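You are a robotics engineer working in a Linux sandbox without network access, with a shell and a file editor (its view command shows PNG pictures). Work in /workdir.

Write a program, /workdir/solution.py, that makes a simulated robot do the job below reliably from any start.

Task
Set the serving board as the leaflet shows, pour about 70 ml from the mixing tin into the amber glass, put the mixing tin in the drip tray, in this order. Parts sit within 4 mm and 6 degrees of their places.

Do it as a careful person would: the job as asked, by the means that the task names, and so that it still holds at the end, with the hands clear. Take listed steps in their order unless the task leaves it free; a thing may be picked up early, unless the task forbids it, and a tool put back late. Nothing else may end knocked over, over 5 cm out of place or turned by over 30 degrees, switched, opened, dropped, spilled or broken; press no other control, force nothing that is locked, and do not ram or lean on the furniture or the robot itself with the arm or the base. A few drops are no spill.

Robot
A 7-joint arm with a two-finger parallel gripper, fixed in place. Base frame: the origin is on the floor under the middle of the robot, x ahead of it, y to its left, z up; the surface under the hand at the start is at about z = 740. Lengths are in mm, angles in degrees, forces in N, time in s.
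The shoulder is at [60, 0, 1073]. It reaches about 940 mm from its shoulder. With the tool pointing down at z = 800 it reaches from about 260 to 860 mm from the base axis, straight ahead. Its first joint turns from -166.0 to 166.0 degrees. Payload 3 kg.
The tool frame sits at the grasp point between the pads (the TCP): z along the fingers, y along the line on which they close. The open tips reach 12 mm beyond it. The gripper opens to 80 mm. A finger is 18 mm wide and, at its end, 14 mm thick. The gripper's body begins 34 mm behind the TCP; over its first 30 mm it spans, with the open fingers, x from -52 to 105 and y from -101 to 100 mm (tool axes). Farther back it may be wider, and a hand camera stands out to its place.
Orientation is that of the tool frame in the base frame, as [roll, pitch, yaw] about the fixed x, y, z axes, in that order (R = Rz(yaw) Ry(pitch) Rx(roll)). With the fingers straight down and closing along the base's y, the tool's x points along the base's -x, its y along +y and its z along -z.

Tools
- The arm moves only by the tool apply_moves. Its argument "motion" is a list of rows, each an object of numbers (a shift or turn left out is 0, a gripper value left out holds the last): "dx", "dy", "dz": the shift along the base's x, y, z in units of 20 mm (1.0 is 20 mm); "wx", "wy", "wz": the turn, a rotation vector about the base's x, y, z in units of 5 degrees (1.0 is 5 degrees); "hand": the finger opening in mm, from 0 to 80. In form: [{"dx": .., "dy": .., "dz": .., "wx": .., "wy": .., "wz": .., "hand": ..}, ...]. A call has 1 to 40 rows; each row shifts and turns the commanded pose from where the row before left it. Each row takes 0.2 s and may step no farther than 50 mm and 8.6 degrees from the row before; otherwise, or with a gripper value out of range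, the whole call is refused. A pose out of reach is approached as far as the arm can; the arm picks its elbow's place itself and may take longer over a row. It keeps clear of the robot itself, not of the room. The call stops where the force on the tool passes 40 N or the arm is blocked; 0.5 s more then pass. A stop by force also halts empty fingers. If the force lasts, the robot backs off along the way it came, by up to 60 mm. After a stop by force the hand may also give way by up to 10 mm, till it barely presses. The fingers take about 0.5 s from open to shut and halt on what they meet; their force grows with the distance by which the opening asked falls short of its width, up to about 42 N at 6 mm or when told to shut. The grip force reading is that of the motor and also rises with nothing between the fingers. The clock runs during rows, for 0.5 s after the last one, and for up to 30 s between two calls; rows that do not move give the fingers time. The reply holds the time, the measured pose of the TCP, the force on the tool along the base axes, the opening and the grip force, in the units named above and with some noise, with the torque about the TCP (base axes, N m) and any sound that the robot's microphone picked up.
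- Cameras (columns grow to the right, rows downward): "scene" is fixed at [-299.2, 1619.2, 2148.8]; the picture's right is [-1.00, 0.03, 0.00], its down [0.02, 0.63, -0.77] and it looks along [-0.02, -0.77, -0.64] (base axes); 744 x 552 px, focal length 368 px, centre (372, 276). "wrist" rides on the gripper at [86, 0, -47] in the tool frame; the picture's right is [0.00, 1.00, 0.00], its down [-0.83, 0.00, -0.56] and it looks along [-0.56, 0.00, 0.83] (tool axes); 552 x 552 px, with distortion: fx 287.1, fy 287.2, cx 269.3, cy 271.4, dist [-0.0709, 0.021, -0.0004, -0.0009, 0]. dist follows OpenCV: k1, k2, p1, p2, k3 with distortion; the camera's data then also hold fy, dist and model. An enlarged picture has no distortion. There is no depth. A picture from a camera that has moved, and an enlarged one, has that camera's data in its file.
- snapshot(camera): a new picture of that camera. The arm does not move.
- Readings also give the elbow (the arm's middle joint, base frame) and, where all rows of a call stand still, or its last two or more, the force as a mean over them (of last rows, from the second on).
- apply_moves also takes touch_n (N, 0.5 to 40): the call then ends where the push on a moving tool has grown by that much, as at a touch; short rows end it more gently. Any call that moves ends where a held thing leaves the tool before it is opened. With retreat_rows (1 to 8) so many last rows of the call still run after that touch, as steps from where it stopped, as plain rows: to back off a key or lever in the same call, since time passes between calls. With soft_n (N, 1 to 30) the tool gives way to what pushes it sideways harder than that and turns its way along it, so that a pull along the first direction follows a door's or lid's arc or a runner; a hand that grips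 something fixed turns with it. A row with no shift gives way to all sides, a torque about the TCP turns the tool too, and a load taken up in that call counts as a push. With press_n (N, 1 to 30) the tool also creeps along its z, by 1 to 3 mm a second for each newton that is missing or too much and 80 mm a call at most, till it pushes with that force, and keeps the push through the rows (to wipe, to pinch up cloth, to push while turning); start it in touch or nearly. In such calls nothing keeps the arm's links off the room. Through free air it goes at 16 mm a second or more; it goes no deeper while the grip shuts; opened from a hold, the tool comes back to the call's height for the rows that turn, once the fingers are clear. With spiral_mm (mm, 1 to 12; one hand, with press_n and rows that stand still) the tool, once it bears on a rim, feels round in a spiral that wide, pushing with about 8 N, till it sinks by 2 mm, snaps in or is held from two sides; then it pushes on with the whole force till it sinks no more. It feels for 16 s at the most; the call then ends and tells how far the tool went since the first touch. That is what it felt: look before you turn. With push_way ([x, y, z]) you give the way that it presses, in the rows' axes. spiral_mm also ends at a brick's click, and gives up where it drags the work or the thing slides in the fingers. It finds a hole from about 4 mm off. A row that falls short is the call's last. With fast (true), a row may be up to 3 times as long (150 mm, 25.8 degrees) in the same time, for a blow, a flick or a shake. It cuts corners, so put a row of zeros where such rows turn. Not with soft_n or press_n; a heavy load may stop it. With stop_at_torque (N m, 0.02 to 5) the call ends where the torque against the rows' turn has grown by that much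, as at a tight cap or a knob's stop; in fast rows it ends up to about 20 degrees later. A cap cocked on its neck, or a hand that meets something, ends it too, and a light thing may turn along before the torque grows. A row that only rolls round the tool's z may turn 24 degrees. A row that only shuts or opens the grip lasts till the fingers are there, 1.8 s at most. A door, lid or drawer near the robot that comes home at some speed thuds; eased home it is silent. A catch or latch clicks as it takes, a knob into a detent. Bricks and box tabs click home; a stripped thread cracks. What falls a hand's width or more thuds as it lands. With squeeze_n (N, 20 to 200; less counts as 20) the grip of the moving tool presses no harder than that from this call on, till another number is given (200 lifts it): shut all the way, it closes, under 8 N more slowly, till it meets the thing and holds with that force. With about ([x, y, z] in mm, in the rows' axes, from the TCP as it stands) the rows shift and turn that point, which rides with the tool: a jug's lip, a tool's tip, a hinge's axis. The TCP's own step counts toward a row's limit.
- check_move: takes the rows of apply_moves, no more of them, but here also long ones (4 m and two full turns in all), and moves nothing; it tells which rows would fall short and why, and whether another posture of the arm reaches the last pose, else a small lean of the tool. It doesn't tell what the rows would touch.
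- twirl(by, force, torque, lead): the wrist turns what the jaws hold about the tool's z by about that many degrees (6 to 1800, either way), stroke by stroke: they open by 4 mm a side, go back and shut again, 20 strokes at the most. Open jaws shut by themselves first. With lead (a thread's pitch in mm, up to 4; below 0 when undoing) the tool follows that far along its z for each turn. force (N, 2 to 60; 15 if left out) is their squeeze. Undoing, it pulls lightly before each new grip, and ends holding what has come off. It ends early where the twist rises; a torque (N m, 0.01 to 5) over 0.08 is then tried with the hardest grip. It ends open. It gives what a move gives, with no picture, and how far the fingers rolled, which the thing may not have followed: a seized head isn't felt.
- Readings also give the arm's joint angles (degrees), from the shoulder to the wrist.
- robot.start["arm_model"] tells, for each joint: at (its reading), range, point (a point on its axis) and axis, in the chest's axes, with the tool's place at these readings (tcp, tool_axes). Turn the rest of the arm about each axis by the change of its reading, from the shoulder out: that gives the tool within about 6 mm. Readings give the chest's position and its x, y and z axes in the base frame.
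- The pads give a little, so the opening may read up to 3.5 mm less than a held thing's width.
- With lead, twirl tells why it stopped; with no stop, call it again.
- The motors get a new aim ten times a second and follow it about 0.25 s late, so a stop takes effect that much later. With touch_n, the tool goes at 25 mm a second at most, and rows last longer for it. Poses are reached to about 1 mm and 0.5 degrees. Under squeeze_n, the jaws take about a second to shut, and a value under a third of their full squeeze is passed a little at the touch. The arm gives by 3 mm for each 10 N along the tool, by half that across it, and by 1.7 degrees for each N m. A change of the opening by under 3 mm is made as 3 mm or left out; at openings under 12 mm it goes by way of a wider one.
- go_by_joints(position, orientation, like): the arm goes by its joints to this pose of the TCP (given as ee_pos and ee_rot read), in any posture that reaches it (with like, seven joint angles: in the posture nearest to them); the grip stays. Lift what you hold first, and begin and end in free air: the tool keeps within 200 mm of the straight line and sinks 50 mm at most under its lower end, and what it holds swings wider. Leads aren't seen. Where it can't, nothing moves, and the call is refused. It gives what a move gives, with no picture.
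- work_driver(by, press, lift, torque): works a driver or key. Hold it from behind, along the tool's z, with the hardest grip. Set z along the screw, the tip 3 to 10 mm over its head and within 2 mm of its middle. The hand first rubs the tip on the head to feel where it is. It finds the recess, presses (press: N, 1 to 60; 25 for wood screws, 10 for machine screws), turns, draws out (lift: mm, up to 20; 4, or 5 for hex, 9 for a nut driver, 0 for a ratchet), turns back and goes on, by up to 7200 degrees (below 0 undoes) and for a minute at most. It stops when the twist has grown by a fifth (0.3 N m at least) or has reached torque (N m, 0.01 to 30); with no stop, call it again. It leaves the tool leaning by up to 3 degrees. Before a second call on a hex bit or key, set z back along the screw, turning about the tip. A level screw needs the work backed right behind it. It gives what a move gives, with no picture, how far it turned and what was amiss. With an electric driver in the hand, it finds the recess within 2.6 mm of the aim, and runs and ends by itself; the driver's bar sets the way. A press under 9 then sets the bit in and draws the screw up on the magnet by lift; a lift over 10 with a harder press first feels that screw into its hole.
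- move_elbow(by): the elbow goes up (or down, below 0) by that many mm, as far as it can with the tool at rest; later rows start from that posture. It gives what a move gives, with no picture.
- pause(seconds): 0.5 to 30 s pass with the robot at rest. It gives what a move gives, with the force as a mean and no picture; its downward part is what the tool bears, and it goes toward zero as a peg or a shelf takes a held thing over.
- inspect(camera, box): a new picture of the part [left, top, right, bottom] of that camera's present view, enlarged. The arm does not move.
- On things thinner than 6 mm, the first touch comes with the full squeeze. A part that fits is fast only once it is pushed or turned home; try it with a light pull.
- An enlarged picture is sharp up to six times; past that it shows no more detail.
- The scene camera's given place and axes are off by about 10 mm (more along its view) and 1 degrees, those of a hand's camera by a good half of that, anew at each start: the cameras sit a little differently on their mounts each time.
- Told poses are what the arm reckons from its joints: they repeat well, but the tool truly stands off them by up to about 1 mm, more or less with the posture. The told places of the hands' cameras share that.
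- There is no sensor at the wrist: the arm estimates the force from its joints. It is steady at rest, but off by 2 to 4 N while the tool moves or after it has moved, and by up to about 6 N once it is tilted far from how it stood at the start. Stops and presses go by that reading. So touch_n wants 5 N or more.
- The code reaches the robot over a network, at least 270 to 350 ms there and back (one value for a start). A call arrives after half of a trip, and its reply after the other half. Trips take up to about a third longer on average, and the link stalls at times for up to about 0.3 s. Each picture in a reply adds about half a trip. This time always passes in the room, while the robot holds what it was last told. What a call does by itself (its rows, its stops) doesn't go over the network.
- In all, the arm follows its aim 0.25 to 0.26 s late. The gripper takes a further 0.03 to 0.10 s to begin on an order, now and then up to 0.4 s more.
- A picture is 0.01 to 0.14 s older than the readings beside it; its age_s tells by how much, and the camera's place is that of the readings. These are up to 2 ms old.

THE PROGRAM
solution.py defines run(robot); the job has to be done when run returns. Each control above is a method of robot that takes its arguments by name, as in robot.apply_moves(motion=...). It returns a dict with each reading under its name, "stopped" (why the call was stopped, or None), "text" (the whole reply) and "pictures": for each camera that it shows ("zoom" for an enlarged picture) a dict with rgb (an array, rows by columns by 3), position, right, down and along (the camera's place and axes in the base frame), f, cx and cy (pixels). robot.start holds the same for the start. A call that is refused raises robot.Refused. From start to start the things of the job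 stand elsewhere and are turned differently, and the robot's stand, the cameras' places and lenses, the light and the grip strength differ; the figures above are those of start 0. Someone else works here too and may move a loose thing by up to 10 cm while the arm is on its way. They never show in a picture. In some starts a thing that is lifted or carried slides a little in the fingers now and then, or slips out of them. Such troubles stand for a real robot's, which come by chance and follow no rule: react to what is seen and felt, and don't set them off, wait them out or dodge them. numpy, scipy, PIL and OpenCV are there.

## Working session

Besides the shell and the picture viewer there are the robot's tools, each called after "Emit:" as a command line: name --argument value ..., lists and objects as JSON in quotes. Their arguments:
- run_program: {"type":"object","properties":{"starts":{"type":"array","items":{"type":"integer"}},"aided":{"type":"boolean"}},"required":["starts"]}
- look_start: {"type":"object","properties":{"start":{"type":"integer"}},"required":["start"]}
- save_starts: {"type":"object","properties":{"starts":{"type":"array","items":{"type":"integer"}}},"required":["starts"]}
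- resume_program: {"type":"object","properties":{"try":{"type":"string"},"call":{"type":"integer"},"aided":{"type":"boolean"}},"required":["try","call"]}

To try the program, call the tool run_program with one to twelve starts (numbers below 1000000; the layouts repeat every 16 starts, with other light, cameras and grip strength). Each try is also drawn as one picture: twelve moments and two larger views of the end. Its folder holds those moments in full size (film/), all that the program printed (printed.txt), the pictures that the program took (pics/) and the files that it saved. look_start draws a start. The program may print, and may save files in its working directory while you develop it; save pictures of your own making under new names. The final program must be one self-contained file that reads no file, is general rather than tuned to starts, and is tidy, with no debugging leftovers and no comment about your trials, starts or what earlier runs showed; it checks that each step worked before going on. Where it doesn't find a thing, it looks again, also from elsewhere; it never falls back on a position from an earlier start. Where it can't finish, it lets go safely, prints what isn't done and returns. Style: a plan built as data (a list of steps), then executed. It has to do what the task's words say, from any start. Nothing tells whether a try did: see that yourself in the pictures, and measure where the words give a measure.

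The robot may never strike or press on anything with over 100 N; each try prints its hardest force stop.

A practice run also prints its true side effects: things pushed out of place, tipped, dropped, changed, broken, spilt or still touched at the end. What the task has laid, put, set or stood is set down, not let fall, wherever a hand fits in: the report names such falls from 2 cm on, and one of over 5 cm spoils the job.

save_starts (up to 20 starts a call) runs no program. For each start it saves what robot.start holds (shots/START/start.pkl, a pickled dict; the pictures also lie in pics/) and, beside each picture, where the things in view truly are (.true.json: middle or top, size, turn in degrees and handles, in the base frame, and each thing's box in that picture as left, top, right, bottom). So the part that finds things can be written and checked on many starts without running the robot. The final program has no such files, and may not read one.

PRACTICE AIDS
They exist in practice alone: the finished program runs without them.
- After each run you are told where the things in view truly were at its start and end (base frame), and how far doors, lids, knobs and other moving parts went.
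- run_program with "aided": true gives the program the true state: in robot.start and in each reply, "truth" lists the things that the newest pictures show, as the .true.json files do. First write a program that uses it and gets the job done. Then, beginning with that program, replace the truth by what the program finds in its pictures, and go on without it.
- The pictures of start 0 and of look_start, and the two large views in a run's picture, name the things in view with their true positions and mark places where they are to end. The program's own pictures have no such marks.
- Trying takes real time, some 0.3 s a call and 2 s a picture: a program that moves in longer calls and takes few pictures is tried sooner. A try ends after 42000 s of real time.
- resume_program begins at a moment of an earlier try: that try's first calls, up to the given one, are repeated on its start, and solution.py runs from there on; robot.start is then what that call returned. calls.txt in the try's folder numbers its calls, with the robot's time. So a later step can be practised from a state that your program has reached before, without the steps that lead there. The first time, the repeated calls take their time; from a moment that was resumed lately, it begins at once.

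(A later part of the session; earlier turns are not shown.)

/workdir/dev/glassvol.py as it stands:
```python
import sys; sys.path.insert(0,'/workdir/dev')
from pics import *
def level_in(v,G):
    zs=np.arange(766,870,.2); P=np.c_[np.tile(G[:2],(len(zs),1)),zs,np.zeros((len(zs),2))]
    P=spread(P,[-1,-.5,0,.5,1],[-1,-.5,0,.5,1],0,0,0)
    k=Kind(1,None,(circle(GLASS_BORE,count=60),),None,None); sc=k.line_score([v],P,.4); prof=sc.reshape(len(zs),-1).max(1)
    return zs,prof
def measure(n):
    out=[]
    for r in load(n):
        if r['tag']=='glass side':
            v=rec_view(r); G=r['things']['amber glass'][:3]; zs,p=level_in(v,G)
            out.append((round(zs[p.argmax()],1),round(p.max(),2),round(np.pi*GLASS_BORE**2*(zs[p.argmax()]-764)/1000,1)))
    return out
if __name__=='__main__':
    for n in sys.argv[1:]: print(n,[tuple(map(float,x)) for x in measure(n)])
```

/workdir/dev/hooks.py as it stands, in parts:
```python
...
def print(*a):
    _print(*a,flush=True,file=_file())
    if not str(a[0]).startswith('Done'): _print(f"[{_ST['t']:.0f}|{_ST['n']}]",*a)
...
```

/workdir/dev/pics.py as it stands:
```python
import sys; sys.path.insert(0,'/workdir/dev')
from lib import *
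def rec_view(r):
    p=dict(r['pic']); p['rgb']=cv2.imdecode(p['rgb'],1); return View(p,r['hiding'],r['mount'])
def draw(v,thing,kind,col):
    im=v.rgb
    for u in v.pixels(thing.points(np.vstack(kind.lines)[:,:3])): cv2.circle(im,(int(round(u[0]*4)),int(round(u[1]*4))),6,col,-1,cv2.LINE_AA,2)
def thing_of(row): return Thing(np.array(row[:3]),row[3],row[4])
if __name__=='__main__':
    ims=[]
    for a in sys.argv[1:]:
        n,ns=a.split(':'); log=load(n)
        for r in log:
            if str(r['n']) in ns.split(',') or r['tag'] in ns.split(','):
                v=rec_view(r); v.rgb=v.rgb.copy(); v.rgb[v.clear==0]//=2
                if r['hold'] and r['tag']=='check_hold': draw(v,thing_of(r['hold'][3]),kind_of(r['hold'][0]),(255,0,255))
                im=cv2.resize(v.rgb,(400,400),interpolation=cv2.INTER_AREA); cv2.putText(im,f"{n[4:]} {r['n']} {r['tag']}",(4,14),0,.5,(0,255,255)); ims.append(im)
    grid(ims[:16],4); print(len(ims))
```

View /workdir/runs/030_start44/film.png

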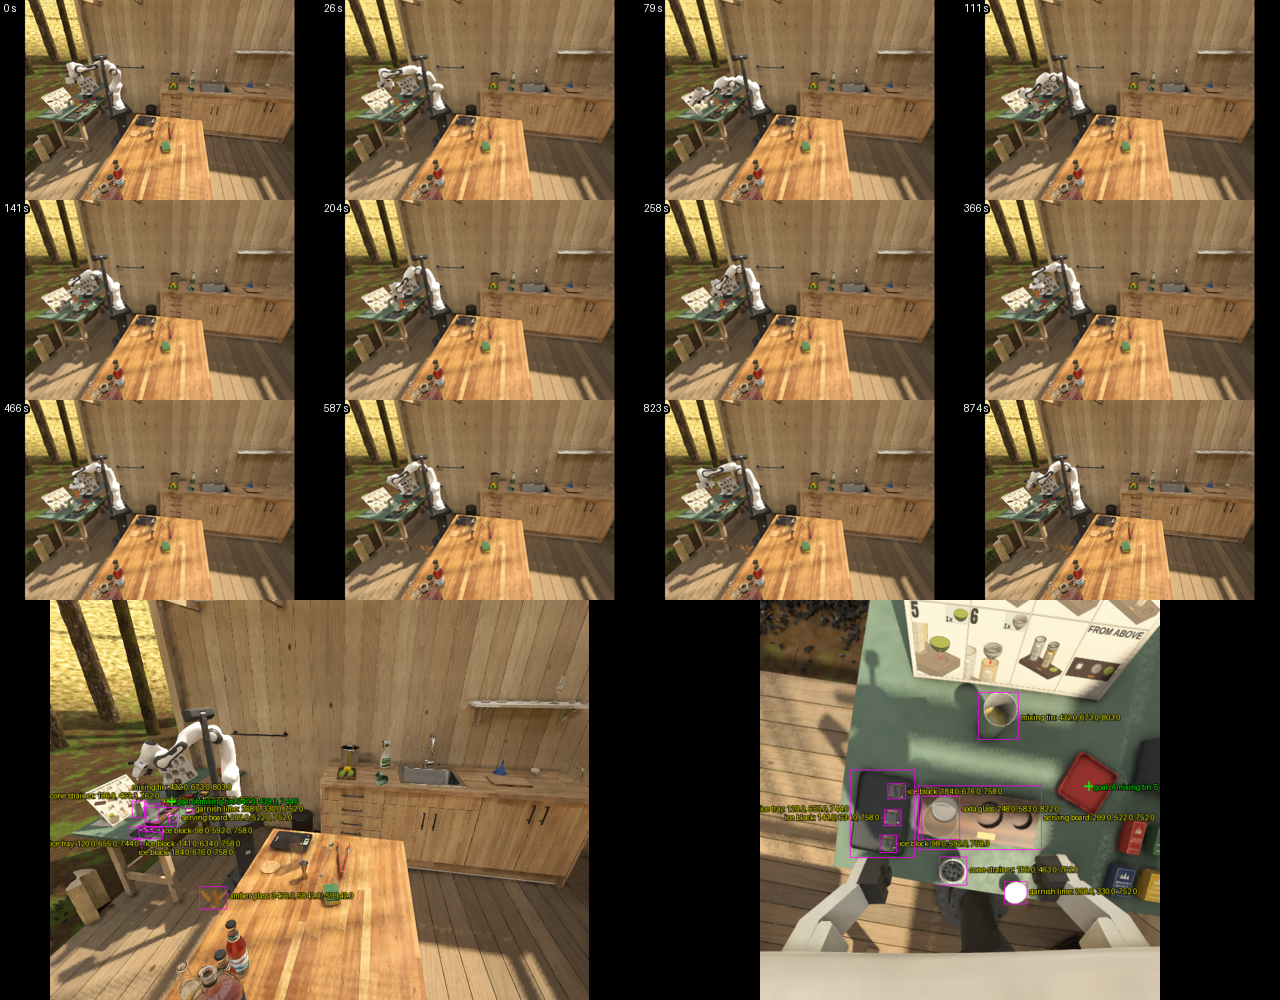

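```bash
cd /workdir; for s in 36 40 41 42 43 45 46 47; do echo == $s; grep -E "block held|take .*glass" runs/030_start$s/trace.txt | tail -n +3 | sed -E 's/^ *\[[0-9]+\|([0-9]+)\] take (\w+) glass .*lean ([0-9]+).*/\n\1 \2 L\3:/; s/^ *\[[0-9]+\|[0-9]+\] block held (\S+) true (.*)/ \1=(\2)/' | tr -d '\n' | sed -E 's/([0-9]+ (soda|amber) L)/\n\1/g' | grep "=" | cut -c1-520; done
```

```text
== 36
242 soda L40: -0.5=(-1,1/3 -1,1/2)
== 40
271 soda L40: -3.5=(-4,-0/-4 -4,-0/-3) 2.2=(3,-1/-3 1,-0/-2) 2.5=(2,-1/-3 2,-1/-2) 5.5=(6,-0/-1 5,-1/-1) -0.2=(-1,2/-0 -1,2/1)
== 41
117 amber L40: 1.2=(0,0/-0) 3.8=(5,0/-0) 3.8=(4,-0/-2) -6.2=(-5,-2/-1) -3.2=(-1,-1/1) -4.8=(-1,0/1) 4.2=(5,0/1) 4.5=(6,-1/-0) -5.2=(-5,-2/-0) -3.8=(-3,1/2) 4.0=(5,0/1) -4.2=(-4,1/-0) 3.5=(4,-0/-1) 2.0=(3,-0/-1)
234 amber L40: -2.5=(-1,0/2) -3.0=(-3,0/2) 2.8=(4,1/1) 4.5=(5,0/2) 1.5=(2,-1/-0)
332 amber L40: 0.0=(0,0/4 0,0/5)
373 amber L40: -1.5=(-1,-1/-0 -1,-1/-0) 2.8=(3,-0/-1 3,-0/-1) 0.2=(1,-0/-2 1,-0/-1)
455 amber L40: -2.5=(-2,-0/3 -2,1/3 -2,1/4) 5.5=(6,-1/1 6,-0/1 6,-0/2) -1.5=(-1,-1/-1 -1,-1/-1 -1,-1/-0) 0.5=(2,-1/-1 2,-1/-0 2,-1/-0)
547 soda L40: 8.0=(6,0/-1) 1.5=(0,0/-1) 0.8=(-1,1/-1)
== 42
183 amber L40: 3.0=(3,-1/-1 3,-0/-0) -1.2=(-1,0/-0 -2,-0/1)
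336 soda L10: 4.5=(6,0/3 6,0/-0) 4.5=(6,0/4 6,0/-0) 7.0=(0,0/2 0,0/-2) 2.8=(-5,0/2 -5,0/-2) 2.8=(-4,-0/2 -4,-0/-2) 4.5=(-2,-0/3 -2,-0/-2) 7.0=(-1,-1/3 -1,-1/-2) 2.5=(-4,-1/4 -4,-1/-1) 0.2=(-8,1/5 -7,1/3)
423 soda L40: -4.2=(-1,2/10 -1,2/9) 6.2=(4,1/6 4,1/5) -6.0=(-4,-0/-0 -4,-0/-1) -7.2=(8,-1/-1 8,-1/-1) 3.0=(3,-1/-1 3,-1/-1) -0.5=(-1,1/-1 -1,1/-1)
541 soda L10: 6.2=(6,0/-1 6,-0/-2) -2.2=(-1,0/0 -1,0/0) 8.8=(2,0/0 2,0/-1) 8.5=(2,-1/-1 2,-1/-1) 4.8=(1,-0/2 1,-0/2) 2.5=(-3,-1/2 -2,-0/1) -3.5=(-1,-1/3 -1,-1/1) 3.8=(-1,0/2 -1,-1/2) 9.5=(6,0/2 6,0/2) 4.5=(0,0/2 1,-0/2) 2.2=(-4,-1/2 -4,-1/2)
725 soda L10: -6.8=(1,3/-30 1,3/-29) -8.5=(2,3/-31 2,3/-31) -10.0=(7,1/-31 6,0/-30) -10.0=(3,3/-30 4,-1/-30) 4.5=(6,0/-29 7,-3/-30) 3.8=(7,1/-31 7,-3/-31) 5.8=(6,-1/-31 6,-4/-29) -10.0=(6,2/-31 6,-1/-29) 2.5=(6,3/-31 5,2/-28) 4.5=(7,0/-31 6,0/-29) 3.8=(7,1/-30 6,2/-28) -10.0=(3,1/-32 3,1/-29) 3.2=(6,2/-31 6,2/-28) 9.2=(2,2/-31 2,3/-29)
864 soda L40: 0.0=(-0,-1/-4 -0,-1/-3)
923 soda L10: 8.2=(2,0/-2 3,1/-2) 5.5=(0,0/-2 -1,1/-2) 5.5=(-1,0/-2 -1,0/-2) -1.8=(-8,1/-2 -8,1/-2) -0.5=(-7,-0/-2 -7,-0/-2)
1050 soda L10: 2.2=(1,-0/-4 1,-0/-4 0,0/-3) 1.0=(9,-0/-3 1,1/-1 0,0/-0)
== 43
149 amber L40: 3.8=(4,-1/-2 4,-1/-1) 1.8=(1,-0/-3 1,-0/-3) -3.0=(-3,-1/-1 -2,-0/-1) 1.8=(2,-1/-5 2,-1/-5) -3.8=(-3,-2/-3 -3,-2/-3) 1.8=(3,-1/-4 3,-1/-3) 3.0=(3,-1/-1 3,-1/0) -1.8=(-1,-1/-3 -1,-1/-3)
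364 soda L40: 3.0=(3,0/0 3,0/0 3,0/0) -1.2=(-1,-0/-1 -1,-0/-1 -1,-0/-2)
== 45
311 soda L40: 2.2=(2,1/-2 2,1/-1) 0.2=(-0,1/-2 -1,1/-1)
== 46
149 amber L40: 1.0=(1,-0/2 1,-0/2)
270 soda L40: 7.0=(5,0/0) 5.0=(4,-0/-1) 7.2=(7,-0/-1) -7.5=(-8,1/-2) 4.5=(4,-1/-1) 3.8=(3,1/1) -7.2=(-8,0/-1) -2.8=(-3,1/0) 3.0=(2,1/0) -5.0=(-5,-0/1) -6.0=(-7,1/2) 5.8=(6,0/1) -3.0=(-4,1/0) 4.8=(4,1/0)
387 soda L40: -4.0=(-5,1/1) 6.8=(7,-1/1) -6.2=(-7,1/-1) 5.5=(5,0/0) -5.8=(-6,1/0) 5.5=(5,0/0) -3.5=(-4,0/-1) 5.8=(5,1/2) -6.8=(-8,0/2) 6.0=(4,-0/-1) -7.2=(-8,0/1) 6.8=(5,0/0) 5.2=(5,1/1) -3.8=(-7,1/1)
506 soda L40: 1.5=(-1,-0/-2) 5.0=(5,-1/-4) 4.8=(6,0/1) -7.0=(-8,-2/2) -6.8=(-8,0/2) 5.5=(6,0/1) -6.0=(-6,-0/2) 5.0=(4,-0/2) -3.2=(-3,-0/2) 5.5=(4,-0/1) -3.0=(-2,0/2) 3.5=(3,0/1) -4.5=(-5,-0/2) 1.8=(8,-0/2)
689 soda L40: 2.8=(3,0/0 3,0/0 2,-0/0) 2.0=(2,1/3 2,1/3 2,1/3) 4.0=(5,1/0 5,1/0 4,1/0) -2.5=(-2,1/4 -2,1/4 -2,1/4) 4.8=(3,0/-3 4,-1/-3 4,-1/-3) -1.8=(-1,1/0 -1,1/1 -1,1/1) -2.2=(-3,1/1 -3,1/1 -3,1/1) 1.2=(1,0/3 1,0/3 1,0/3)
== 47
175 amber L40: 6.8=(7,0/2 7,0/1) 4.0=(4,-0/-1 4,-0/-2) 3.8=(4,-0/2 4,-0/1) -2.0=(-1,0/4 -1,0/3) -5.5=(-6,0/2 -5,-0/2) -2.8=(-3,1/3 -3,1/2) 0.8=(0,0/4 0,0/3)
252 amber L40: 1.8=(2,0/2 1,-0/1) 1.5=(2,1/3 2,1/3) 2.0=(2,1/6 2,1/6) -1.0=(-1,-0/2 -2,-0/1)
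344 amber L40: -0.8=(-0,1/7 -0,1/7 -0,1/6)
382 amber L40: 2.2=(3,-1/1 3,-1/1 3,-1/1) -2.0=(-3,1/4 -3,1/4 -3,1/3) -3.5=(-3,-0/3 -3,-0/3 -4,0/2) 6.2=(7,0/4 7,0/4 7,0/3) 5.2=(5,0/2 4,0/2 4,0/1) -2.2=(-2,-0/2 -2,-0/2 -2,-1/1) -2.8=(-3,-0/2 -3,-0/2 -3,-0/2) -1.8=(-1,-0/2 -1,-0/2 -1,-0/1)
498 soda L40: 7.5=(-2,2/-27) 9.0=(-6,3/-26) 8.5=(-7,-0/-27) 7.8=(-8,3/-27) -3.5=(1,-1/-27) -4.5=(4,0/-27) 8.5=(-6,2/-27) 11.0=(-2,1/-26) -4.0=(2,2/-26) 8.2=(-7,1/-26) 10.8=(-7,2/-28) 7.8=(-8,0/-26) 9.2=(-7,-1/-28) 8.8=(-7,1/-28)
618 soda L40: 8.2=(-4,-1/-26) -3.5=(5,-1/-27) 6.8=(-8,0/-27) 7.8=(-3,0/-28) 10.2=(-3,1/-28) -4.5=(3,-1/-27) 10.0=(-6,-2/-28) -4.2=(-2,-1/-28) 8.8=(-5,-4/-28) -4.0=(5,-3/-29) -5.0=(0,-2/-28) -5.0=(1,-3/-29) -4.2=(5,-4/-28) -5.2=(1,-3/-28)
735 soda L40: -4.5=(3,-0/-29) -4.0=(6,-1/-29) -3.5=(4,-1/-29) -6.0=(0,0/-29) -4.5=(0,0/-29) -3.2=(6,-0/-29) -4.0=(1,-0/-29) -3.5=(5,-0/-29) -5.0=(6,-0/-29) -5.0=(6,-0/-29) -4.8=(7,-1/-29) -4.8=(7,-1/-29) -4.0=(8,-2/-30) -4.2=(8,-2/-28)
902 soda L40: 1.5=(1,-0/2) -3.0=(1,-1/1) 4.0=(4,-1/-0) -4.5=(-4,-1/-1) 5.8=(6,-0/2) -7.8=(-7,-0/1) 5.2=(5,-0/1) -3.0=(-1,1/1) -7.2=(-7,-0/-1) 2.2=(1,-0/-0) 7.0=(7,-1/-0) -3.8=(0,0/-0) 2.5=(2,0/-0) -7.0=(-7,1/-0)
1044 soda L40: 6.0=(6,-0/3) -9.2=(-8,-1/3) 2.2=(2,0/3) 6.2=(6,-0/3) -4.0=(-1,-1/2) 5.2=(5,-0/2) -6.0=(-5,0/2) 1.5=(1,-0/3)
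```

```bash
cd /workdir; cat > /tmp/j.py <<'E'
import re,glob,numpy as np,cv2
ims=[]
for s in (40,41,42,43,44,46,47):
    seqs=[]
    for l in open(f'runs/030_start{s}/trace.txt'):
        m=re.search(r'take (\w+) glass .*lean (\d+)',l)
        if m: v=40.; cur=[]; seqs.append((m[1],m[2],cur))
        m=re.search(r'block held (\S+) true (.*)',l)
        if m:
            c=m[2].split()[-1]; x=float(c.split(',')[0]); y=float(c.split('/')[1])
            if abs(y)<12: cur.append((v,x))
            v=min(v+0.4*float(m[1]),48)
    for g,L,c in seqs:
        if len(c)>=5: print(s,g,L,' '.join('%.1f:%d'%p for p in sorted(c)))
E
python /tmp/j.py; sed -n 275,300p runs/030_start46/calls.txt | cut -c1-200
```

```text
40 soda 40 38.6:1 39.5:2 40.0:-4 40.5:5 42.7:-1
41 amber 40 37.6:4 37.7:5 37.8:5 39.0:3 39.2:-3 39.3:-4 39.5:6 39.8:-1 40.0:0 40.5:5 41.0:-1 41.3:-5 42.0:4 43.5:-5
41 amber 40 37.8:4 38.9:5 39.0:-3 40.0:-1 40.7:2
42 soda 10 40.0:6 41.8:6 43.6:0 46.4:-5 47.5:-4 48.0:-7 48.0:-4 48.0:-2 48.0:-1
42 soda 40 35.5:3 36.7:-1 38.3:4 38.4:8 40.0:-1 40.8:-4
42 soda 10 40.0:6 41.6:2 42.5:-1 45.1:2 46.6:-1 48.0:-4 48.0:-2 48.0:-1 48.0:1 48.0:1 48.0:6
42 soda 10 40.0:3 43.3:-1 45.5:-1 47.0:-7 47.7:-8
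43 amber 40 40.0:4 40.2:3 41.0:3 41.0:2 41.5:1 41.8:-3 42.2:-1 42.2:-2
44 amber 40 31.1:-1 34.0:-8 35.7:-6 38.5:-9 40.0:5 41.1:-9 42.9:3 43.7:-8
46 soda 40 40.0:5 40.8:6 41.9:4 42.8:4 43.1:-4 43.2:-7 44.0:2 44.7:4 44.8:7 45.1:-3 45.2:-5 46.5:3 47.7:-8 48.0:-8
46 soda 40 38.4:7 38.4:5 38.5:5 38.6:5 38.9:4 39.3:5 40.0:-5 40.7:-4 40.8:-6 41.1:-7 41.2:5 41.3:-8 41.6:-8 43.2:-7
46 soda 40 38.8:4 39.0:6 39.5:4 40.0:-1 40.1:8 40.5:3 40.6:5 40.8:-3 41.2:-6 41.7:-8 41.7:-2 41.9:-5 42.6:6 44.5:-8
46 soda 40 40.0:2 41.1:2 41.9:4 42.5:4 42.8:1 43.5:-2 43.7:-3 44.4:-1
47 amber 40 40.0:7 41.7:0 42.7:4 42.8:-3 44.3:4 45.0:-5 45.8:-1
47 amber 40 38.7:7 40.0:3 40.1:-4 40.9:-3 41.2:4 41.2:-1 42.4:-3 43.2:-2
47 soda 40 36.4:1 37.3:7 38.4:5 38.6:2 39.2:6 39.3:-7 39.4:4 39.6:-7 40.0:1 40.1:0 40.5:-1 40.6:1 41.0:-4 41.5:-7
47 soda 40 38.7:2 39.6:6 40.0:6 40.2:1 40.5:5 42.1:-1 42.4:-8 42.6:-5
275 494.3 s inspect
276 495.6 s apply_moves
277 495.9 s inspect
278 499.1 s apply_moves
279 500.1 s apply_moves
280 501.2 s apply_moves
281 502.2 s apply_moves
282 503.9 s apply_moves
283 505.3 s apply_moves
284 505.6 s inspect
285 510.0 s apply_moves
286 518.9 s apply_moves
287 527.8 s apply_moves
288 536.6 s apply_moves
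289 538.3 s apply_moves
290 540.1 s apply_moves
291 540.4 s inspect
292 541.0 s inspect
293 543.1 s apply_moves
294 548.0 s apply_moves
295 549.8 s apply_moves
296 551.6 s apply_moves
297 551.9 s inspect
298 552.6 s inspect
299 554.9 s apply_moves
300 559.7 s apply_moves
```

```bash
cd /workdir
grep -h "confirm board" runs/030_*/trace.txt | awk '{print $4}' | sort -n | awk '{a[NR]=$1} END{for(i=1;i<=12;i++) printf "%s ",a[i]; print "n",NR,"median",a[int(NR/2)]}'; python dev/pics.py 030_start42:44,481,668,1095 030_start44:256 030_start47:842,1134 030_start45:165 030_start43:524,564,604 030_start46:780
```

```text
0.59 0.62 0.63 0.65 0.66 0.67 0.67 0.67 0.68 0.72 0.73 0.75 n 124 median 1.02
12
```

View /workdir/dev/v.png

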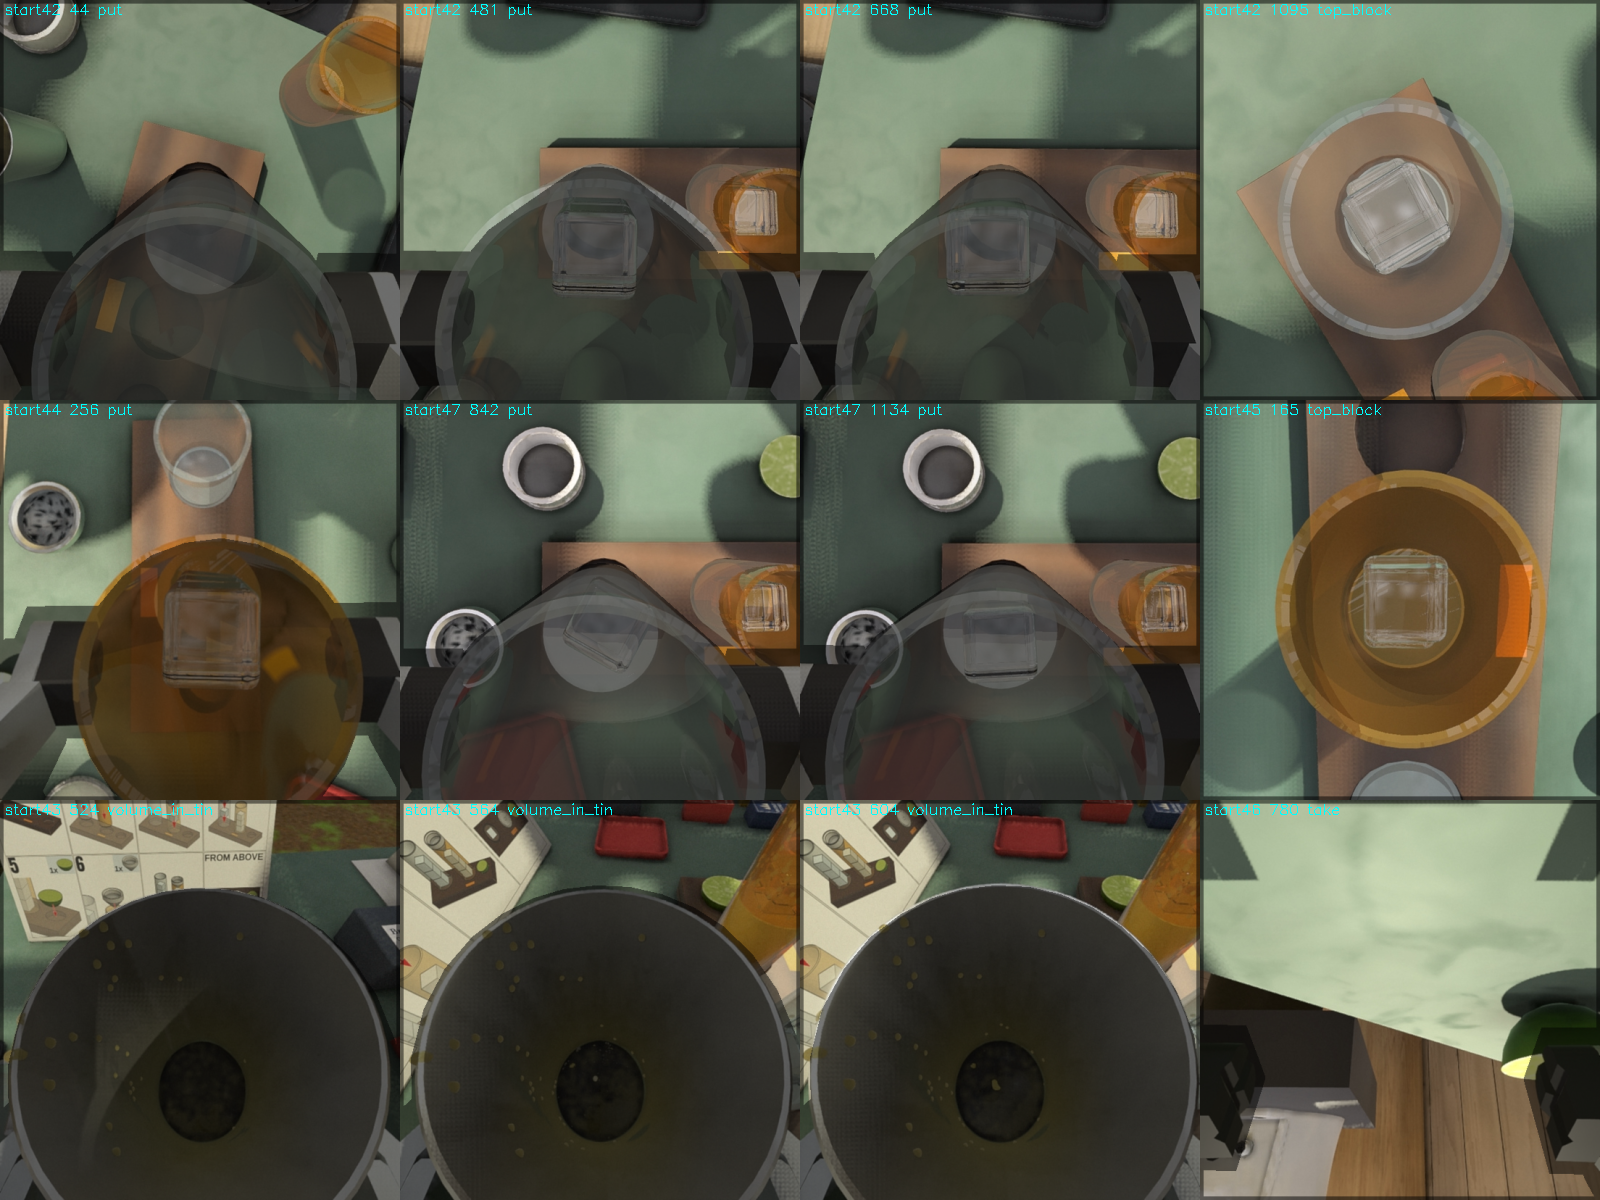

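```bash
cd /workdir; echo 43; sed -n '/Done: the strainer/,$p' runs/030_start43/trace.txt | grep -vE "joints|survey" | cut -c1-150; echo 45; sed -n '/Done: the strainer/,$p' runs/030_start45/trace.txt | grep -vE "joints|survey|confirm" | cut -c1-170 | head -40
```

```text
43
Done: the strainer on the amber glass.
   [901|499] take mixing tin [ 4.  0. 55.] lean 70 turn -105 lie (0.0, 0.0)
   [914|504] examine mixing tin 1.17 [288.  580.7 865.    0.    0. ]  err [-1.   0.7 -0.5] yaw -27 tilt 0
   [915|506] confirm mixing tin 1.21 [288.1 580.8 865.    0.    0. ]  err [-0.9  0.8 -0.5] yaw -27 tilt 0
   [928|512] hold True [ 4.  0. 55.] 69.6 op 52.2 26.1 top [288.4 580.8 909.1]  err [-1.6  0.8 -1.4] yaw 26 tilt 0
   [930|514] hold True [ 4.  0. 55.] 69.6 op 52.2 26.2 top [288.3 580.7 908.9]  err [-1.7  0.7 -1.6] yaw 26 tilt 0
   [930|515] volume 104.7
   [930|515] tip turn -20 -1 68.0 82.6
   [947|519] hold True [ 4.  0. 55.] 69.6 op 52.2 26.0 top [315.2 380.4 946.8]  err [-1.5 -1.3 -0.8] yaw 5 tilt 63
   [961|523] hold True [ 4.  0. 55.] 69.6 op 52.2 25.4 top [ 320.6  366.8 1037.2]  err [-1.4 -0.2 -1.3] yaw 27 tilt 1
Trouble with 70 ml in the amber glass: the level in the tin cannot be seen.
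   [982|529] stopped: in row 17: the force on the tool changed by as much  [5.3, -1.2, -7.7] [285.0, 583.7, 809.5]
   [982|529] release [287.9 581.1 864.5]  err [-2.1  0.1 -1. ] yaw 27 tilt 1 j [75. 61. 15.]
   [1022|546] take mixing tin [ 4.  0. 55.] lean 70 turn -105 lie (0.0, 0.0)
   [1038|551] examine mixing tin 1.23 [288.4 580.7 865.    0.    0. ]  err [-0.6  0.7 -0.5] yaw -27 tilt 0
   [1039|553] confirm mixing tin 1.22 [288.3 580.8 865.    0.    0. ]  err [-0.7  0.8 -0.5] yaw -27 tilt 0
   [1053|561] hold True [ 4.  0. 55.] 70.1 op 52.2 26.0 top [287.9 580.5 910. ]  err [-1.1  0.5  0.5] yaw 27 tilt 0
   [1056|563] hold True [ 4.  0. 55.] 70.1 op 52.2 25.9 top [288.  580.7 909.9]  err [-1.   0.7  0.4] yaw 27 tilt 0
Trouble with 70 ml in the amber glass: the level in the tin cannot be seen.
   [1074|569] stopped: in row 17: the force on the tool changed by as much  [5.5, -2.0, -7.1] [285.2, 583.4, 810.1]
   [1074|569] release [288.4 581.  865.1]  err [-1.6  1.  -0.4] yaw 27 tilt 0 j [84. 60.  2.]
   [1114|587] take mixing tin [ 4.  0. 55.] lean 70 turn -105 lie (0.0, 0.0)
   [1129|591] examine mixing tin 1.18 [288.7 581.3 865.    0.    0. ]  err [-1.3  1.3 -0.5] yaw -27 tilt 0
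   [1132|595] confirm mixing tin 1.23 [288.9 581.1 865.    0.    0. ]  err [-1.1  1.1 -0.5] yaw -27 tilt 0
   [1145|601] hold True [ 4.  0. 55.] 70.3 op 52.2 26.3 top [288.6 581.5 908.6]  err [-1.4  0.5 -1.9] yaw 26 tilt 0
   [1147|603] hold True [ 4.  0. 55.] 70.3 op 52.2 25.8 top [288.6 581.5 908.6]  err [-1.4  0.5 -1.9] yaw 26 tilt 0
Trouble with 70 ml in the amber glass: the level in the tin cannot be seen.
   [1166|609] stopped: in row 17: the force on the tool changed by as much  [5.1, -1.5, -6.7] [286.0, 584.3, 808.7]
   [1166|609] release [289.3 582.  863.7]  err [-1.7  1.  -1.8] yaw 26 tilt 0 j [77. 61. 12.]
   [1204|626] take mixing tin [ 4.  0. 55.] lean 70 turn -105 lie (0.0, 0.0)
   [1219|630] examine mixing tin 1.25 [289.7 581.7 865.    0.    0. ]  err [-0.3  0.7 -0.5] yaw -27 tilt 0
   [1223|634] confirm mixing tin 1.24 [289.7 582.1 865.    0.    0. ]  err [-0.3  1.1 -0.5] yaw -27 tilt 0
   [1237|642] hold True [ 4.  0. 55.] 69.9 op 52.2 26.3 top [290.5 582.3 910.8]  err [-1.5  0.3 -0.7] yaw 26 tilt 0
   [1240|644] hold True [ 4.  0. 55.] 69.9 op 52.2 26.2 top [290.4 582.5 910.9]  err [-1.6  0.5 -0.6] yaw 26 tilt 0
   [1240|645] volume 29.3
Poured 75 ml.
Done: 70 ml in the amber glass.
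   [1257|648] stopped: in row 17: the force on the tool changed by as much  [6.2, -1.5, -6.7] [286.4, 584.6, 809.1]
   [1257|648] release [289.4 582.  864.1]  err [-1.6 -0.  -1.4] yaw 26 tilt 0 j [83. 60.  2.]
   [1261|650] take mixing tin [ 0.   0.  17.6] lean 20 turn 135 lie (0.0, 0.0)
   [1272|655] examine mixing tin 1.29 [290.1 581.1 865.    0.    0. ]  err [-0.9 -0.9 -0.5] yaw -27 tilt 0
   [1276|659] confirm mixing tin 1.31 [289.9 581.2 865.    0.    0. ]  err [-1.1 -0.8 -0.5] yaw -27 tilt 0
   [1286|666] hold True [ 0.   0.  17.6] 20.1 op 54.7 25.7 top [290.1 580.6 909.7]  err [-0.9 -0.4  0.2] yaw -3 tilt 0
   [1297|670] hold True [ 0.   0.  17.6] 20.1 op 54.7 25.7 top [ 549.   323.6 1029.1]  err [0.  0.6 0.6] yaw -4 tilt 1
   [1297|671] confirm drip tray 1.22 [550.2 325.1 752.   48.1   0. ]  err [-0.8  0.1  0. ] yaw 0 tilt 0
   [1304|673] stopped: in row 14: the force on the tool changed by as much  [-0.8, -1.3, 1.7] [550.3, 325.5, 852.2]
   [1304|673] release [550.4 325.6 869.8]  err [-0.6  0.6  0.3] yaw -3 tilt 1 j [ 46.  33. -17.]
   [1309|677] confirm drip tray 1.25 [550.2 325.1 752.   47.9   0. ]  err [-0.8  0.1  0. ] yaw -0 tilt 0
   [1309|678] confirm mixing tin 1.32 [549.4 324.2 873.2 169.    0. ]  err [-0.6  0.2  3.8] yaw -3 tilt 0
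   [1309|678] confirm mixing tin 1.29 [549.2 324.3 869.  169.    0. ]  err [-0.8  0.3 -0.5] yaw -3 tilt 0
Done: the mixing tin in the drip tray.
45
Done: the strainer on the amber glass.
   [780|452] take mixing tin [ 4.  0. 55.] lean 70 turn 115 lie (0.0, 0.0)
   [787|457] examine mixing tin 1.23 [475.8 399.4 865.    0.    0. ]  err [ 0.8  0.4 -0.5] yaw 5 tilt 0
   [795|460] stopped: in row 20: the force on the tool changed by as much  [-0.7, -3.5, 2.3] [507.6, 387.7, 811.0]
Trouble with 70 ml in the amber glass: the hand met something on its way to the mixing tin.
   [798|461] take mixing tin [ 4.  0. 55.] lean 70 turn 115 lie (0.0, 0.0)
   [803|466] examine mixing tin 1.23 [475.4 399.2 865.    0.    0. ]  err [ 0.4  0.2 -0.5] yaw 5 tilt 0
   [812|471] stopped: in row 20: the force on the tool changed by as much  [-1.4, -2.5, 1.7] [508.0, 386.8, 811.7]
Trouble with 70 ml in the amber glass: the hand met something on its way to the mixing tin.
   [816|472] take mixing tin [ 4.  0. 55.] lean 70 turn 115 lie (0.0, 0.0)
   [821|477] examine mixing tin 1.23 [475.8 399.4 865.    0.    0. ]  err [ 0.8  0.4 -0.5] yaw 5 tilt 0
   [830|482] stopped: in row 21: the force on the tool changed by as much  [-0.6, -2.6, 2.6] [509.0, 387.3, 812.1]
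Trouble with 70 ml in the amber glass: the hand met something on its way to the mixing tin.
   [833|483] take mixing tin [ 4.  0. 55.] lean 70 turn 115 lie (0.0, 0.0)
   [839|488] examine mixing tin 1.22 [475.6 399.5 865.    0.    0. ]  err [ 0.6  0.5 -0.5] yaw 5 tilt 0
   [848|493] stopped: in row 20: the force on the tool changed by as much  [-1.3, -3.4, 1.1] [507.2, 387.9, 811.4]
Trouble with 70 ml in the amber glass: the hand met something on its way to the mixing tin.
   [851|494] take mixing tin [ 4.  0. 55.] lean 70 turn 115 lie (0.0, 0.0)
   [857|499] examine mixing tin 1.23 [475.8 399.2 865.    0.    0. ]  err [ 0.8  0.2 -0.5] yaw 5 tilt 0
   [866|504] stopped: in row 20: the force on the tool changed by as much  [-0.8, -2.3, 1.5] [507.4, 386.8, 811.7]
Trouble with 70 ml in the amber glass: the hand met something on its way to the mixing tin.
   [869|505] take mixing tin [ 4.  0. 55.] lean 70 turn 115 lie (0.0, 0.0)
   [874|510] examine mixing tin 1.23 [475.8 399.5 865.    0.    0. ]  err [ 0.8  0.5 -0.5] yaw 5 tilt 0
   [892|522] hold True [ 4.  0. 55.] 70.0 op 52.1 21.9 top [474.9 399.8 910.6]  err [-0.1 -0.2  0.1] yaw -15 tilt 0
   [894|524] hold True [ 4.  0. 55.] 70.0 op 52.1 21.8 top [475.2 400.  910.4]  err [ 0.2 -0.  -0.1] yaw -15 tilt 0
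   [894|525] volume 104.7
   [894|525] tip turn 90 -1 68.0 82.6
   [909|529] hold True [ 4.  0. 55.] 70.0 op 52.1 21.8 top [371.9 566.1 948. ]  err [ 0.4 -0.5  0.5] yaw -16 tilt 62
   [923|533] hold True [ 4.  0. 55.] 70.0 op 52.0 21.8 top [ 382.6  577.  1037.1]  err [ 0.6  0.  -0.4] yaw -15 tilt 0
   [923|534] volume 33.6
Poured 71 ml.
Done: 70 ml in the amber glass.
   [932|538] hold True [ 4.  0. 55.] 70.0 op 52.0 21.8 top [ 592.8  468.9 1029.7]  err [ 0.8 -0.1  0.2] yaw -16 tilt 0
   [940|542] stopped: in row 14: the force on the tool changed by as much  [-1.6, -2.5, 1.7] [594.3, 466.1, 817.5]
   [940|543] hold True [ 4.  0. 55.] 70.0 op 52.0 21.8 top [593.  470.  872.5]  err [-0.  0. -0.] yaw -16 tilt 0
   [940|543] release [593.  470.  872.5]  err [-0.  0. -0.] yaw -16 tilt 0 j [26. 54.  2.]
Done: the mixing tin in the drip tray.
```

```bash
cd /workdir; sed -n '/Done: a square stack of 3 in the soda/,$p' runs/030_start46/trace.txt | grep -vE "joints" | cut -c1-190; for s in 34 36 40 41 42 43 45 46 47; do python dev/glassvol.py 030_start$s 2>&1 | tail -1; grep -h " volume" runs/030_start$s/trace.txt | tr -d '\n'; echo; done
```

```text
Done: a square stack of 3 in the soda glass.
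   [1460|772] take lime [-0.  -0.  -4.9] lean -20 turn 17 lie (0.0, 0.0)
   [1475|778] examine lime 1.37 [205.4 468.  763.5   0.    0. ]  err [ 0.4 -0.  -0.2] yaw -13 tilt 0
Trouble with the lime in the small recess: the lime is not where it should be.
   [1518|797] survey mount [ 1.8 -0.4  7.5 -0.5 -0.4 -0.4] {'board': 1.08, 'driay': 1.29, 'iceay': 1.22, 'ambss': 0.0, 'sodss': 0.0, 'limme': 1.35, 'mixin': 1.16, 'strst': 1.0, 'strer': 0.81
   [1518|797] take lime [-0.  -0.  -4.9] lean -20 turn 29 lie (0.0, 0.0)
   [1535|801] examine lime 1.35 [273.2 395.  763.5   0.    0. ]  err [ 0.2 -0.  -0.2] yaw -12 tilt 0
   [1539|805] confirm lime 1.38 [273.3 395.2 763.5   0.    0. ]  err [ 0.3  0.2 -0.2] yaw -12 tilt 0
   [1560|818] pinch 47.5 18.3
   [1561|819] stopped: in row 1: the held thing left the tool; the commande [-0.5, 0.9, -0.9] [273.7, 394.7, 771.3]
Trouble with the lime in the small recess: a move ended early (stopped in row 1: the held thing left the tool; the commanded pose is now the measured one).
   [1562|821] hold True [-0.  -0.  -4.9] -19.6 op 47.5 18.4 top [273.8 394.7 766.4]  err [-0.2 -0.3  0.7] yaw -12 tilt 0
   [1575|826] hold True [-0.  -0.  -4.9] -19.6 op 47.5 18.6 top [426.2 463.  935.6]  err [-0.8 -0.   0.9] yaw -12 tilt 0
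   [1575|827] confirm board 1.18 [351.2 520.1 764.  -43.8   0. ]  err [0.2 0.1 0. ] yaw 0 tilt 0
   [1583|831] release [426.1 463.5 775.9]  err [0.1 0.5 0.2] yaw -12 tilt 0 j [46. 35.  3.]
   [1590|835] confirm board 1.05 [351.5 520.2 764.  -43.2   0. ]  err [0.5 0.2 0. ] yaw 1 tilt 0
   [1590|836] confirm lime 1.46 [427.4 463.4 776.5 -43.6   0. ]  err [1.4 0.4 0.8] yaw -12 tilt 0
   [1590|836] confirm lime 1.46 [427.4 463.2 775.5 -43.6   0. ]  err [ 1.4  0.2 -0.2] yaw -12 tilt 0
Done: the lime in the small recess.
Trouble with the strainer on the amber glass: the hand has no room for the strainer.
   [1624|851] survey mount [ 1.8 -0.4  7.5 -0.5 -0.4 -0.4] {'board': 0.88, 'driay': 1.31, 'iceay': 1.15, 'ambss': 0.0, 'sodss': 0.0, 'limme': 0.0, 'mixin': 1.05, 'strst': 1.02, 'strer': 0.93
   [1624|851] take mixing tin [ 0.   0.  18.6] lean 10 turn 154 lie (0.0, 0.0)
   [1654|857] examine mixing tin 1.38 [465.4 348.1 865.    0.    0. ]  err [ 0.4  0.1 -0.5] yaw -29 tilt 0
   [1658|861] confirm mixing tin 1.38 [465.4 347.9 865.    0.    0. ]  err [ 0.4 -0.1 -0.5] yaw -29 tilt 0
   [1668|868] hold True [ 0.   0.  18.6] 9.9 op 54.5 24.0 top [465.3 347.5 909.7]  err [-0.7 -0.5  0.2] yaw -14 tilt 0
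   [1683|871] stopped: in row 17: the force on the tool changed by as much  [-0.1, 0.9, 0.8] [283.4, 427.9, 847.0]
   [1683|871] release [283.4 427.9 865.6]  err [-0.6 -0.1  0.1] yaw -14 tilt 0 j [51. 16. 11.]
   [1687|873] take strainer [-0.  -0.  -2.4] lean 20 turn 101 lie (0.0, 0.0)
   [1697|878] examine strainer 1.09 [398.7 283.2 772.8 -38.4  52.2]  err [-0.3  0.3  1. ] yaw 23 tilt 52
   [1700|882] confirm strainer 1.04 [399.  283.  772.1 -38.1  51.7]  err [ 0.1 -0.1  0.1] yaw 23 tilt 52
   [1708|887] hold False [-0.  -0.  -2.4] -30.2 op 58.3 24.2 top [398.4 283.2 817.8]  err [-0.1 -0.   0.3] yaw 22 tilt 52
   [1722|892] hold False [-0.  -0.  -2.4] -30.2 op 58.1 24.0 top [ 373.3  513.6 1066. ]  err [ 0.3 -0.4  0.5] yaw 18 tilt 2
   [1722|893] confirm amber glass 1.17 [373.  513.6 892.  -43.3   0. ]  err [ 1.  -0.4  0. ] yaw 39 tilt 0
   [1731|897] stopped: in row 14: the force on the tool changed by as much  [-0.3, 1.1, 2.3] [373.2, 512.8, 909.6]
   [1731|897] release [373.2 512.8 907.2]  err [ 1.2 -1.2 -0.3] yaw 19 tilt 0 j [45. 24.  7.]
   [1738|901] confirm strainer 1.30 [372.3 513.6 907.  -28.4   0. ]  err [ 0.3 -0.4  0.5] yaw 19 tilt 0
   [1738|901] confirm strainer 1.30 [372.3 513.7 906.5 -28.4   0. ]  err [ 0.3 -0.3  0. ] yaw 19 tilt 0
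Done: the strainer on the amber glass.
   [1738|901] take mixing tin [ 4.  0. 55.] lean 70 turn -60 lie (0.0, 0.0)
   [1746|906] examine mixing tin 1.15 [283.2 428.6 865.    0.    0. ]  err [-0.8  0.6 -0.5] yaw 1 tilt 0
   [1750|910] confirm mixing tin 1.20 [283.2 428.5 865.    0.    0. ]  err [-0.8  0.5 -0.5] yaw 1 tilt 0
   [1761|916] hold True [ 1.8  0.  53. ] 76.6 op 52.3 23.8 top [287.3 428.9 909. ]  err [-4.2 -0.4 -0. ] yaw 3 tilt 0
   [1764|918] hold True [ 1.8  0.  53. ] 76.6 op 52.3 24.1 top [287.1 429.  908.8]  err [-4.3 -0.1 -0.2] yaw 3 tilt 0
   [1764|919] volume 103.7
   [1764|919] tip turn -30 -1 68.2 82.8
   [1769|920] stopped: in row 8: the held thing left the tool; the commande [1.0, 0.6, 0.9] [279.1, 428.3, 964.8]
Trouble with 70 ml in the amber glass: a move ended early (stopped in row 8: the held thing left the tool; the commanded pose is now the measured one).
   [1773|923] take mixing tin [ 4.  0. 55.] lean 70 turn -60 lie (0.0, 0.0)
   [1778|928] examine mixing tin 1.14 [287.9 425.  865.    0.    0. ]  err [-1.1  0.  -0.5] yaw 5 tilt 0
   [1782|932] confirm mixing tin 1.20 [287.8 425.1 865.    0.    0. ]  err [-1.2  0.1 -0.5] yaw 5 tilt 0
   [1794|938] hold True [ 4.  0. 55.] 70.0 op 52.1 23.7 top [288.1 425.5 910.4]  err [-0.9  0.5  0.9] yaw 8 tilt 0
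   [1797|940] hold True [ 4.  0. 55.] 70.0 op 52.1 24.1 top [288.2 425.5 910.1]  err [-0.8  0.5  0.6] yaw 8 tilt 0
   [1797|941] volume 104.7
   [1797|941] tip turn -30 -1 68.0 82.8
   [1810|945] hold True [ 4.  0. 55.] 70.0 op 52.1 23.7 top [377.2 492.1 946.9]  err [-0.8  1.3  0.5] yaw -4 tilt 62
   [1824|949] hold True [ 4.  0. 55.] 70.0 op 52.1 24.1 top [ 380.5  477.7 1037.1]  err [-0.5 -0.3  0.6] yaw 8 tilt 0
   [1824|950] volume 34.5
Poured 69 ml.
Done: 70 ml in the amber glass.
   [1840|953] stopped: in row 17: the force on the tool changed by as much  [0.7, 1.2, 0.9] [284.1, 424.7, 810.7]
   [1840|953] release [287.8 424.7 865.7]  err [-1.2 -0.3  0.2] yaw 8 tilt 0 j [69. 29. 12.]
   [1845|955] take mixing tin [ 0.  0. 20.] lean 0 turn -180 lie (0.0, 0.0)
   [1855|960] examine mixing tin 1.37 [288.6 424.6 865.    0.    0. ]  err [-0.4 -0.4 -0.5] yaw 6 tilt 0
   [1859|964] confirm mixing tin 1.29 [288.7 424.2 865.    0.    0. ]  err [-0.3 -0.8 -0.5] yaw 6 tilt 0
   [1869|971] hold True [ 0.  0. 20.] -0.2 op 54.7 23.8 top [288.6 425.1 910.8]  err [-0.4  0.1 -0.7] yaw -22 tilt 0
   [1880|975] hold True [ 0.  0. 20.] -0.2 op 54.7 23.6 top [ 611.2  469.1 1028.4]  err [-0.8  0.1 -1.1] yaw -22 tilt 0
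   [1880|976] confirm drip tray 1.35 [611.8 471.7 752.   56.4   0. ]  err [-0.2 -0.3  0. ] yaw 0 tilt 0
   [1890|980] stopped: in row 14: the force on the tool changed by as much  [0.0, -0.6, 2.5] [611.4, 471.6, 848.3]
   [1890|980] release [611.4 471.6 868.3]  err [-0.6  0.6 -1.2] yaw -22 tilt 0 j [45. 47. -6.]
   [1895|984] confirm drip tray 1.29 [612.5 470.9 752.   56.5   0. ]  err [ 0.5 -1.1  0. ] yaw 1 tilt 0
   [1895|985] confirm mixing tin 1.23 [612.9 470.6 871.2 151.8   0. ]  err [ 0.9 -1.4  1.8] yaw -22 tilt 0
   [1895|985] confirm mixing tin 1.22 [612.5 470.6 869.  151.8   0. ]  err [ 0.5 -1.4 -0.5] yaw -22 tilt 0
Done: the mixing tin in the drip tray.
030_start34 [(818.8, 0.5099999904632568, 115.0), (818.0, 0.5400000214576721, 113.4), (818.4, 0.5799999833106995, 114.2)]
   [671|394] volume 104.7   [702|403] volume 33.6
030_start36 [(819.6, 0.5299999713897705, 116.7), (819.8, 0.5, 117.1), (819.6, 0.5, 116.7)]
   [674|391] volume 105.7   [702|400] volume 34.5
030_start40 [(817.0, 0.5199999809265137, 111.3), (818.6, 0.550000011920929, 114.6)]
   [766|442] volume 104.7   [795|451] volume 35.3
030_start41 [(821.8, 0.5199999809265137, 121.3), (822.2, 0.3700000047683716, 122.2), (820.8, 0.5299999713897705, 119.2)]
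   [1432|747] volume 103.7   [1463|756] volume 30.2
030_start42 [(818.6, 0.4399999976158142, 114.6), (819.2, 0.5299999713897705, 115.9), (819.0, 0.5, 115.5)]
   [2344|1173] volume 103.7   [2373|1182] volume 34.5
030_start43 [(821.4, 0.4099999964237213, 120.5), (820.6, 0.49000000953674316, 118.8), (821.4, 0.5, 120.5)]
   [930|515] volume 104.7   [1240|645] volume 29.3
030_start45 [(818.6, 0.5600000023841858, 114.6), (817.8, 0.5400000214576721, 112.9), (818.2, 0.6000000238418579, 113.8)]
   [894|525] volume 104.7   [923|534] volume 33.6
030_start46 [(818.6, 0.5699999928474426, 114.6), (819.8, 0.49000000953674316, 117.1), (818.8, 0.5199999809265137, 115.0)]
   [1764|919] volume 103.7   [1797|941] volume 104.7   [1824|950] volume 34.5
030_start47 [(817.2, 0.5699999928474426, 111.7), (817.6, 0.550000011920929, 112.5), (815.4, 0.4699999988079071, 107.9)]
   [2632|1324] volume 104.7   [2660|1333] volume 37.1
```

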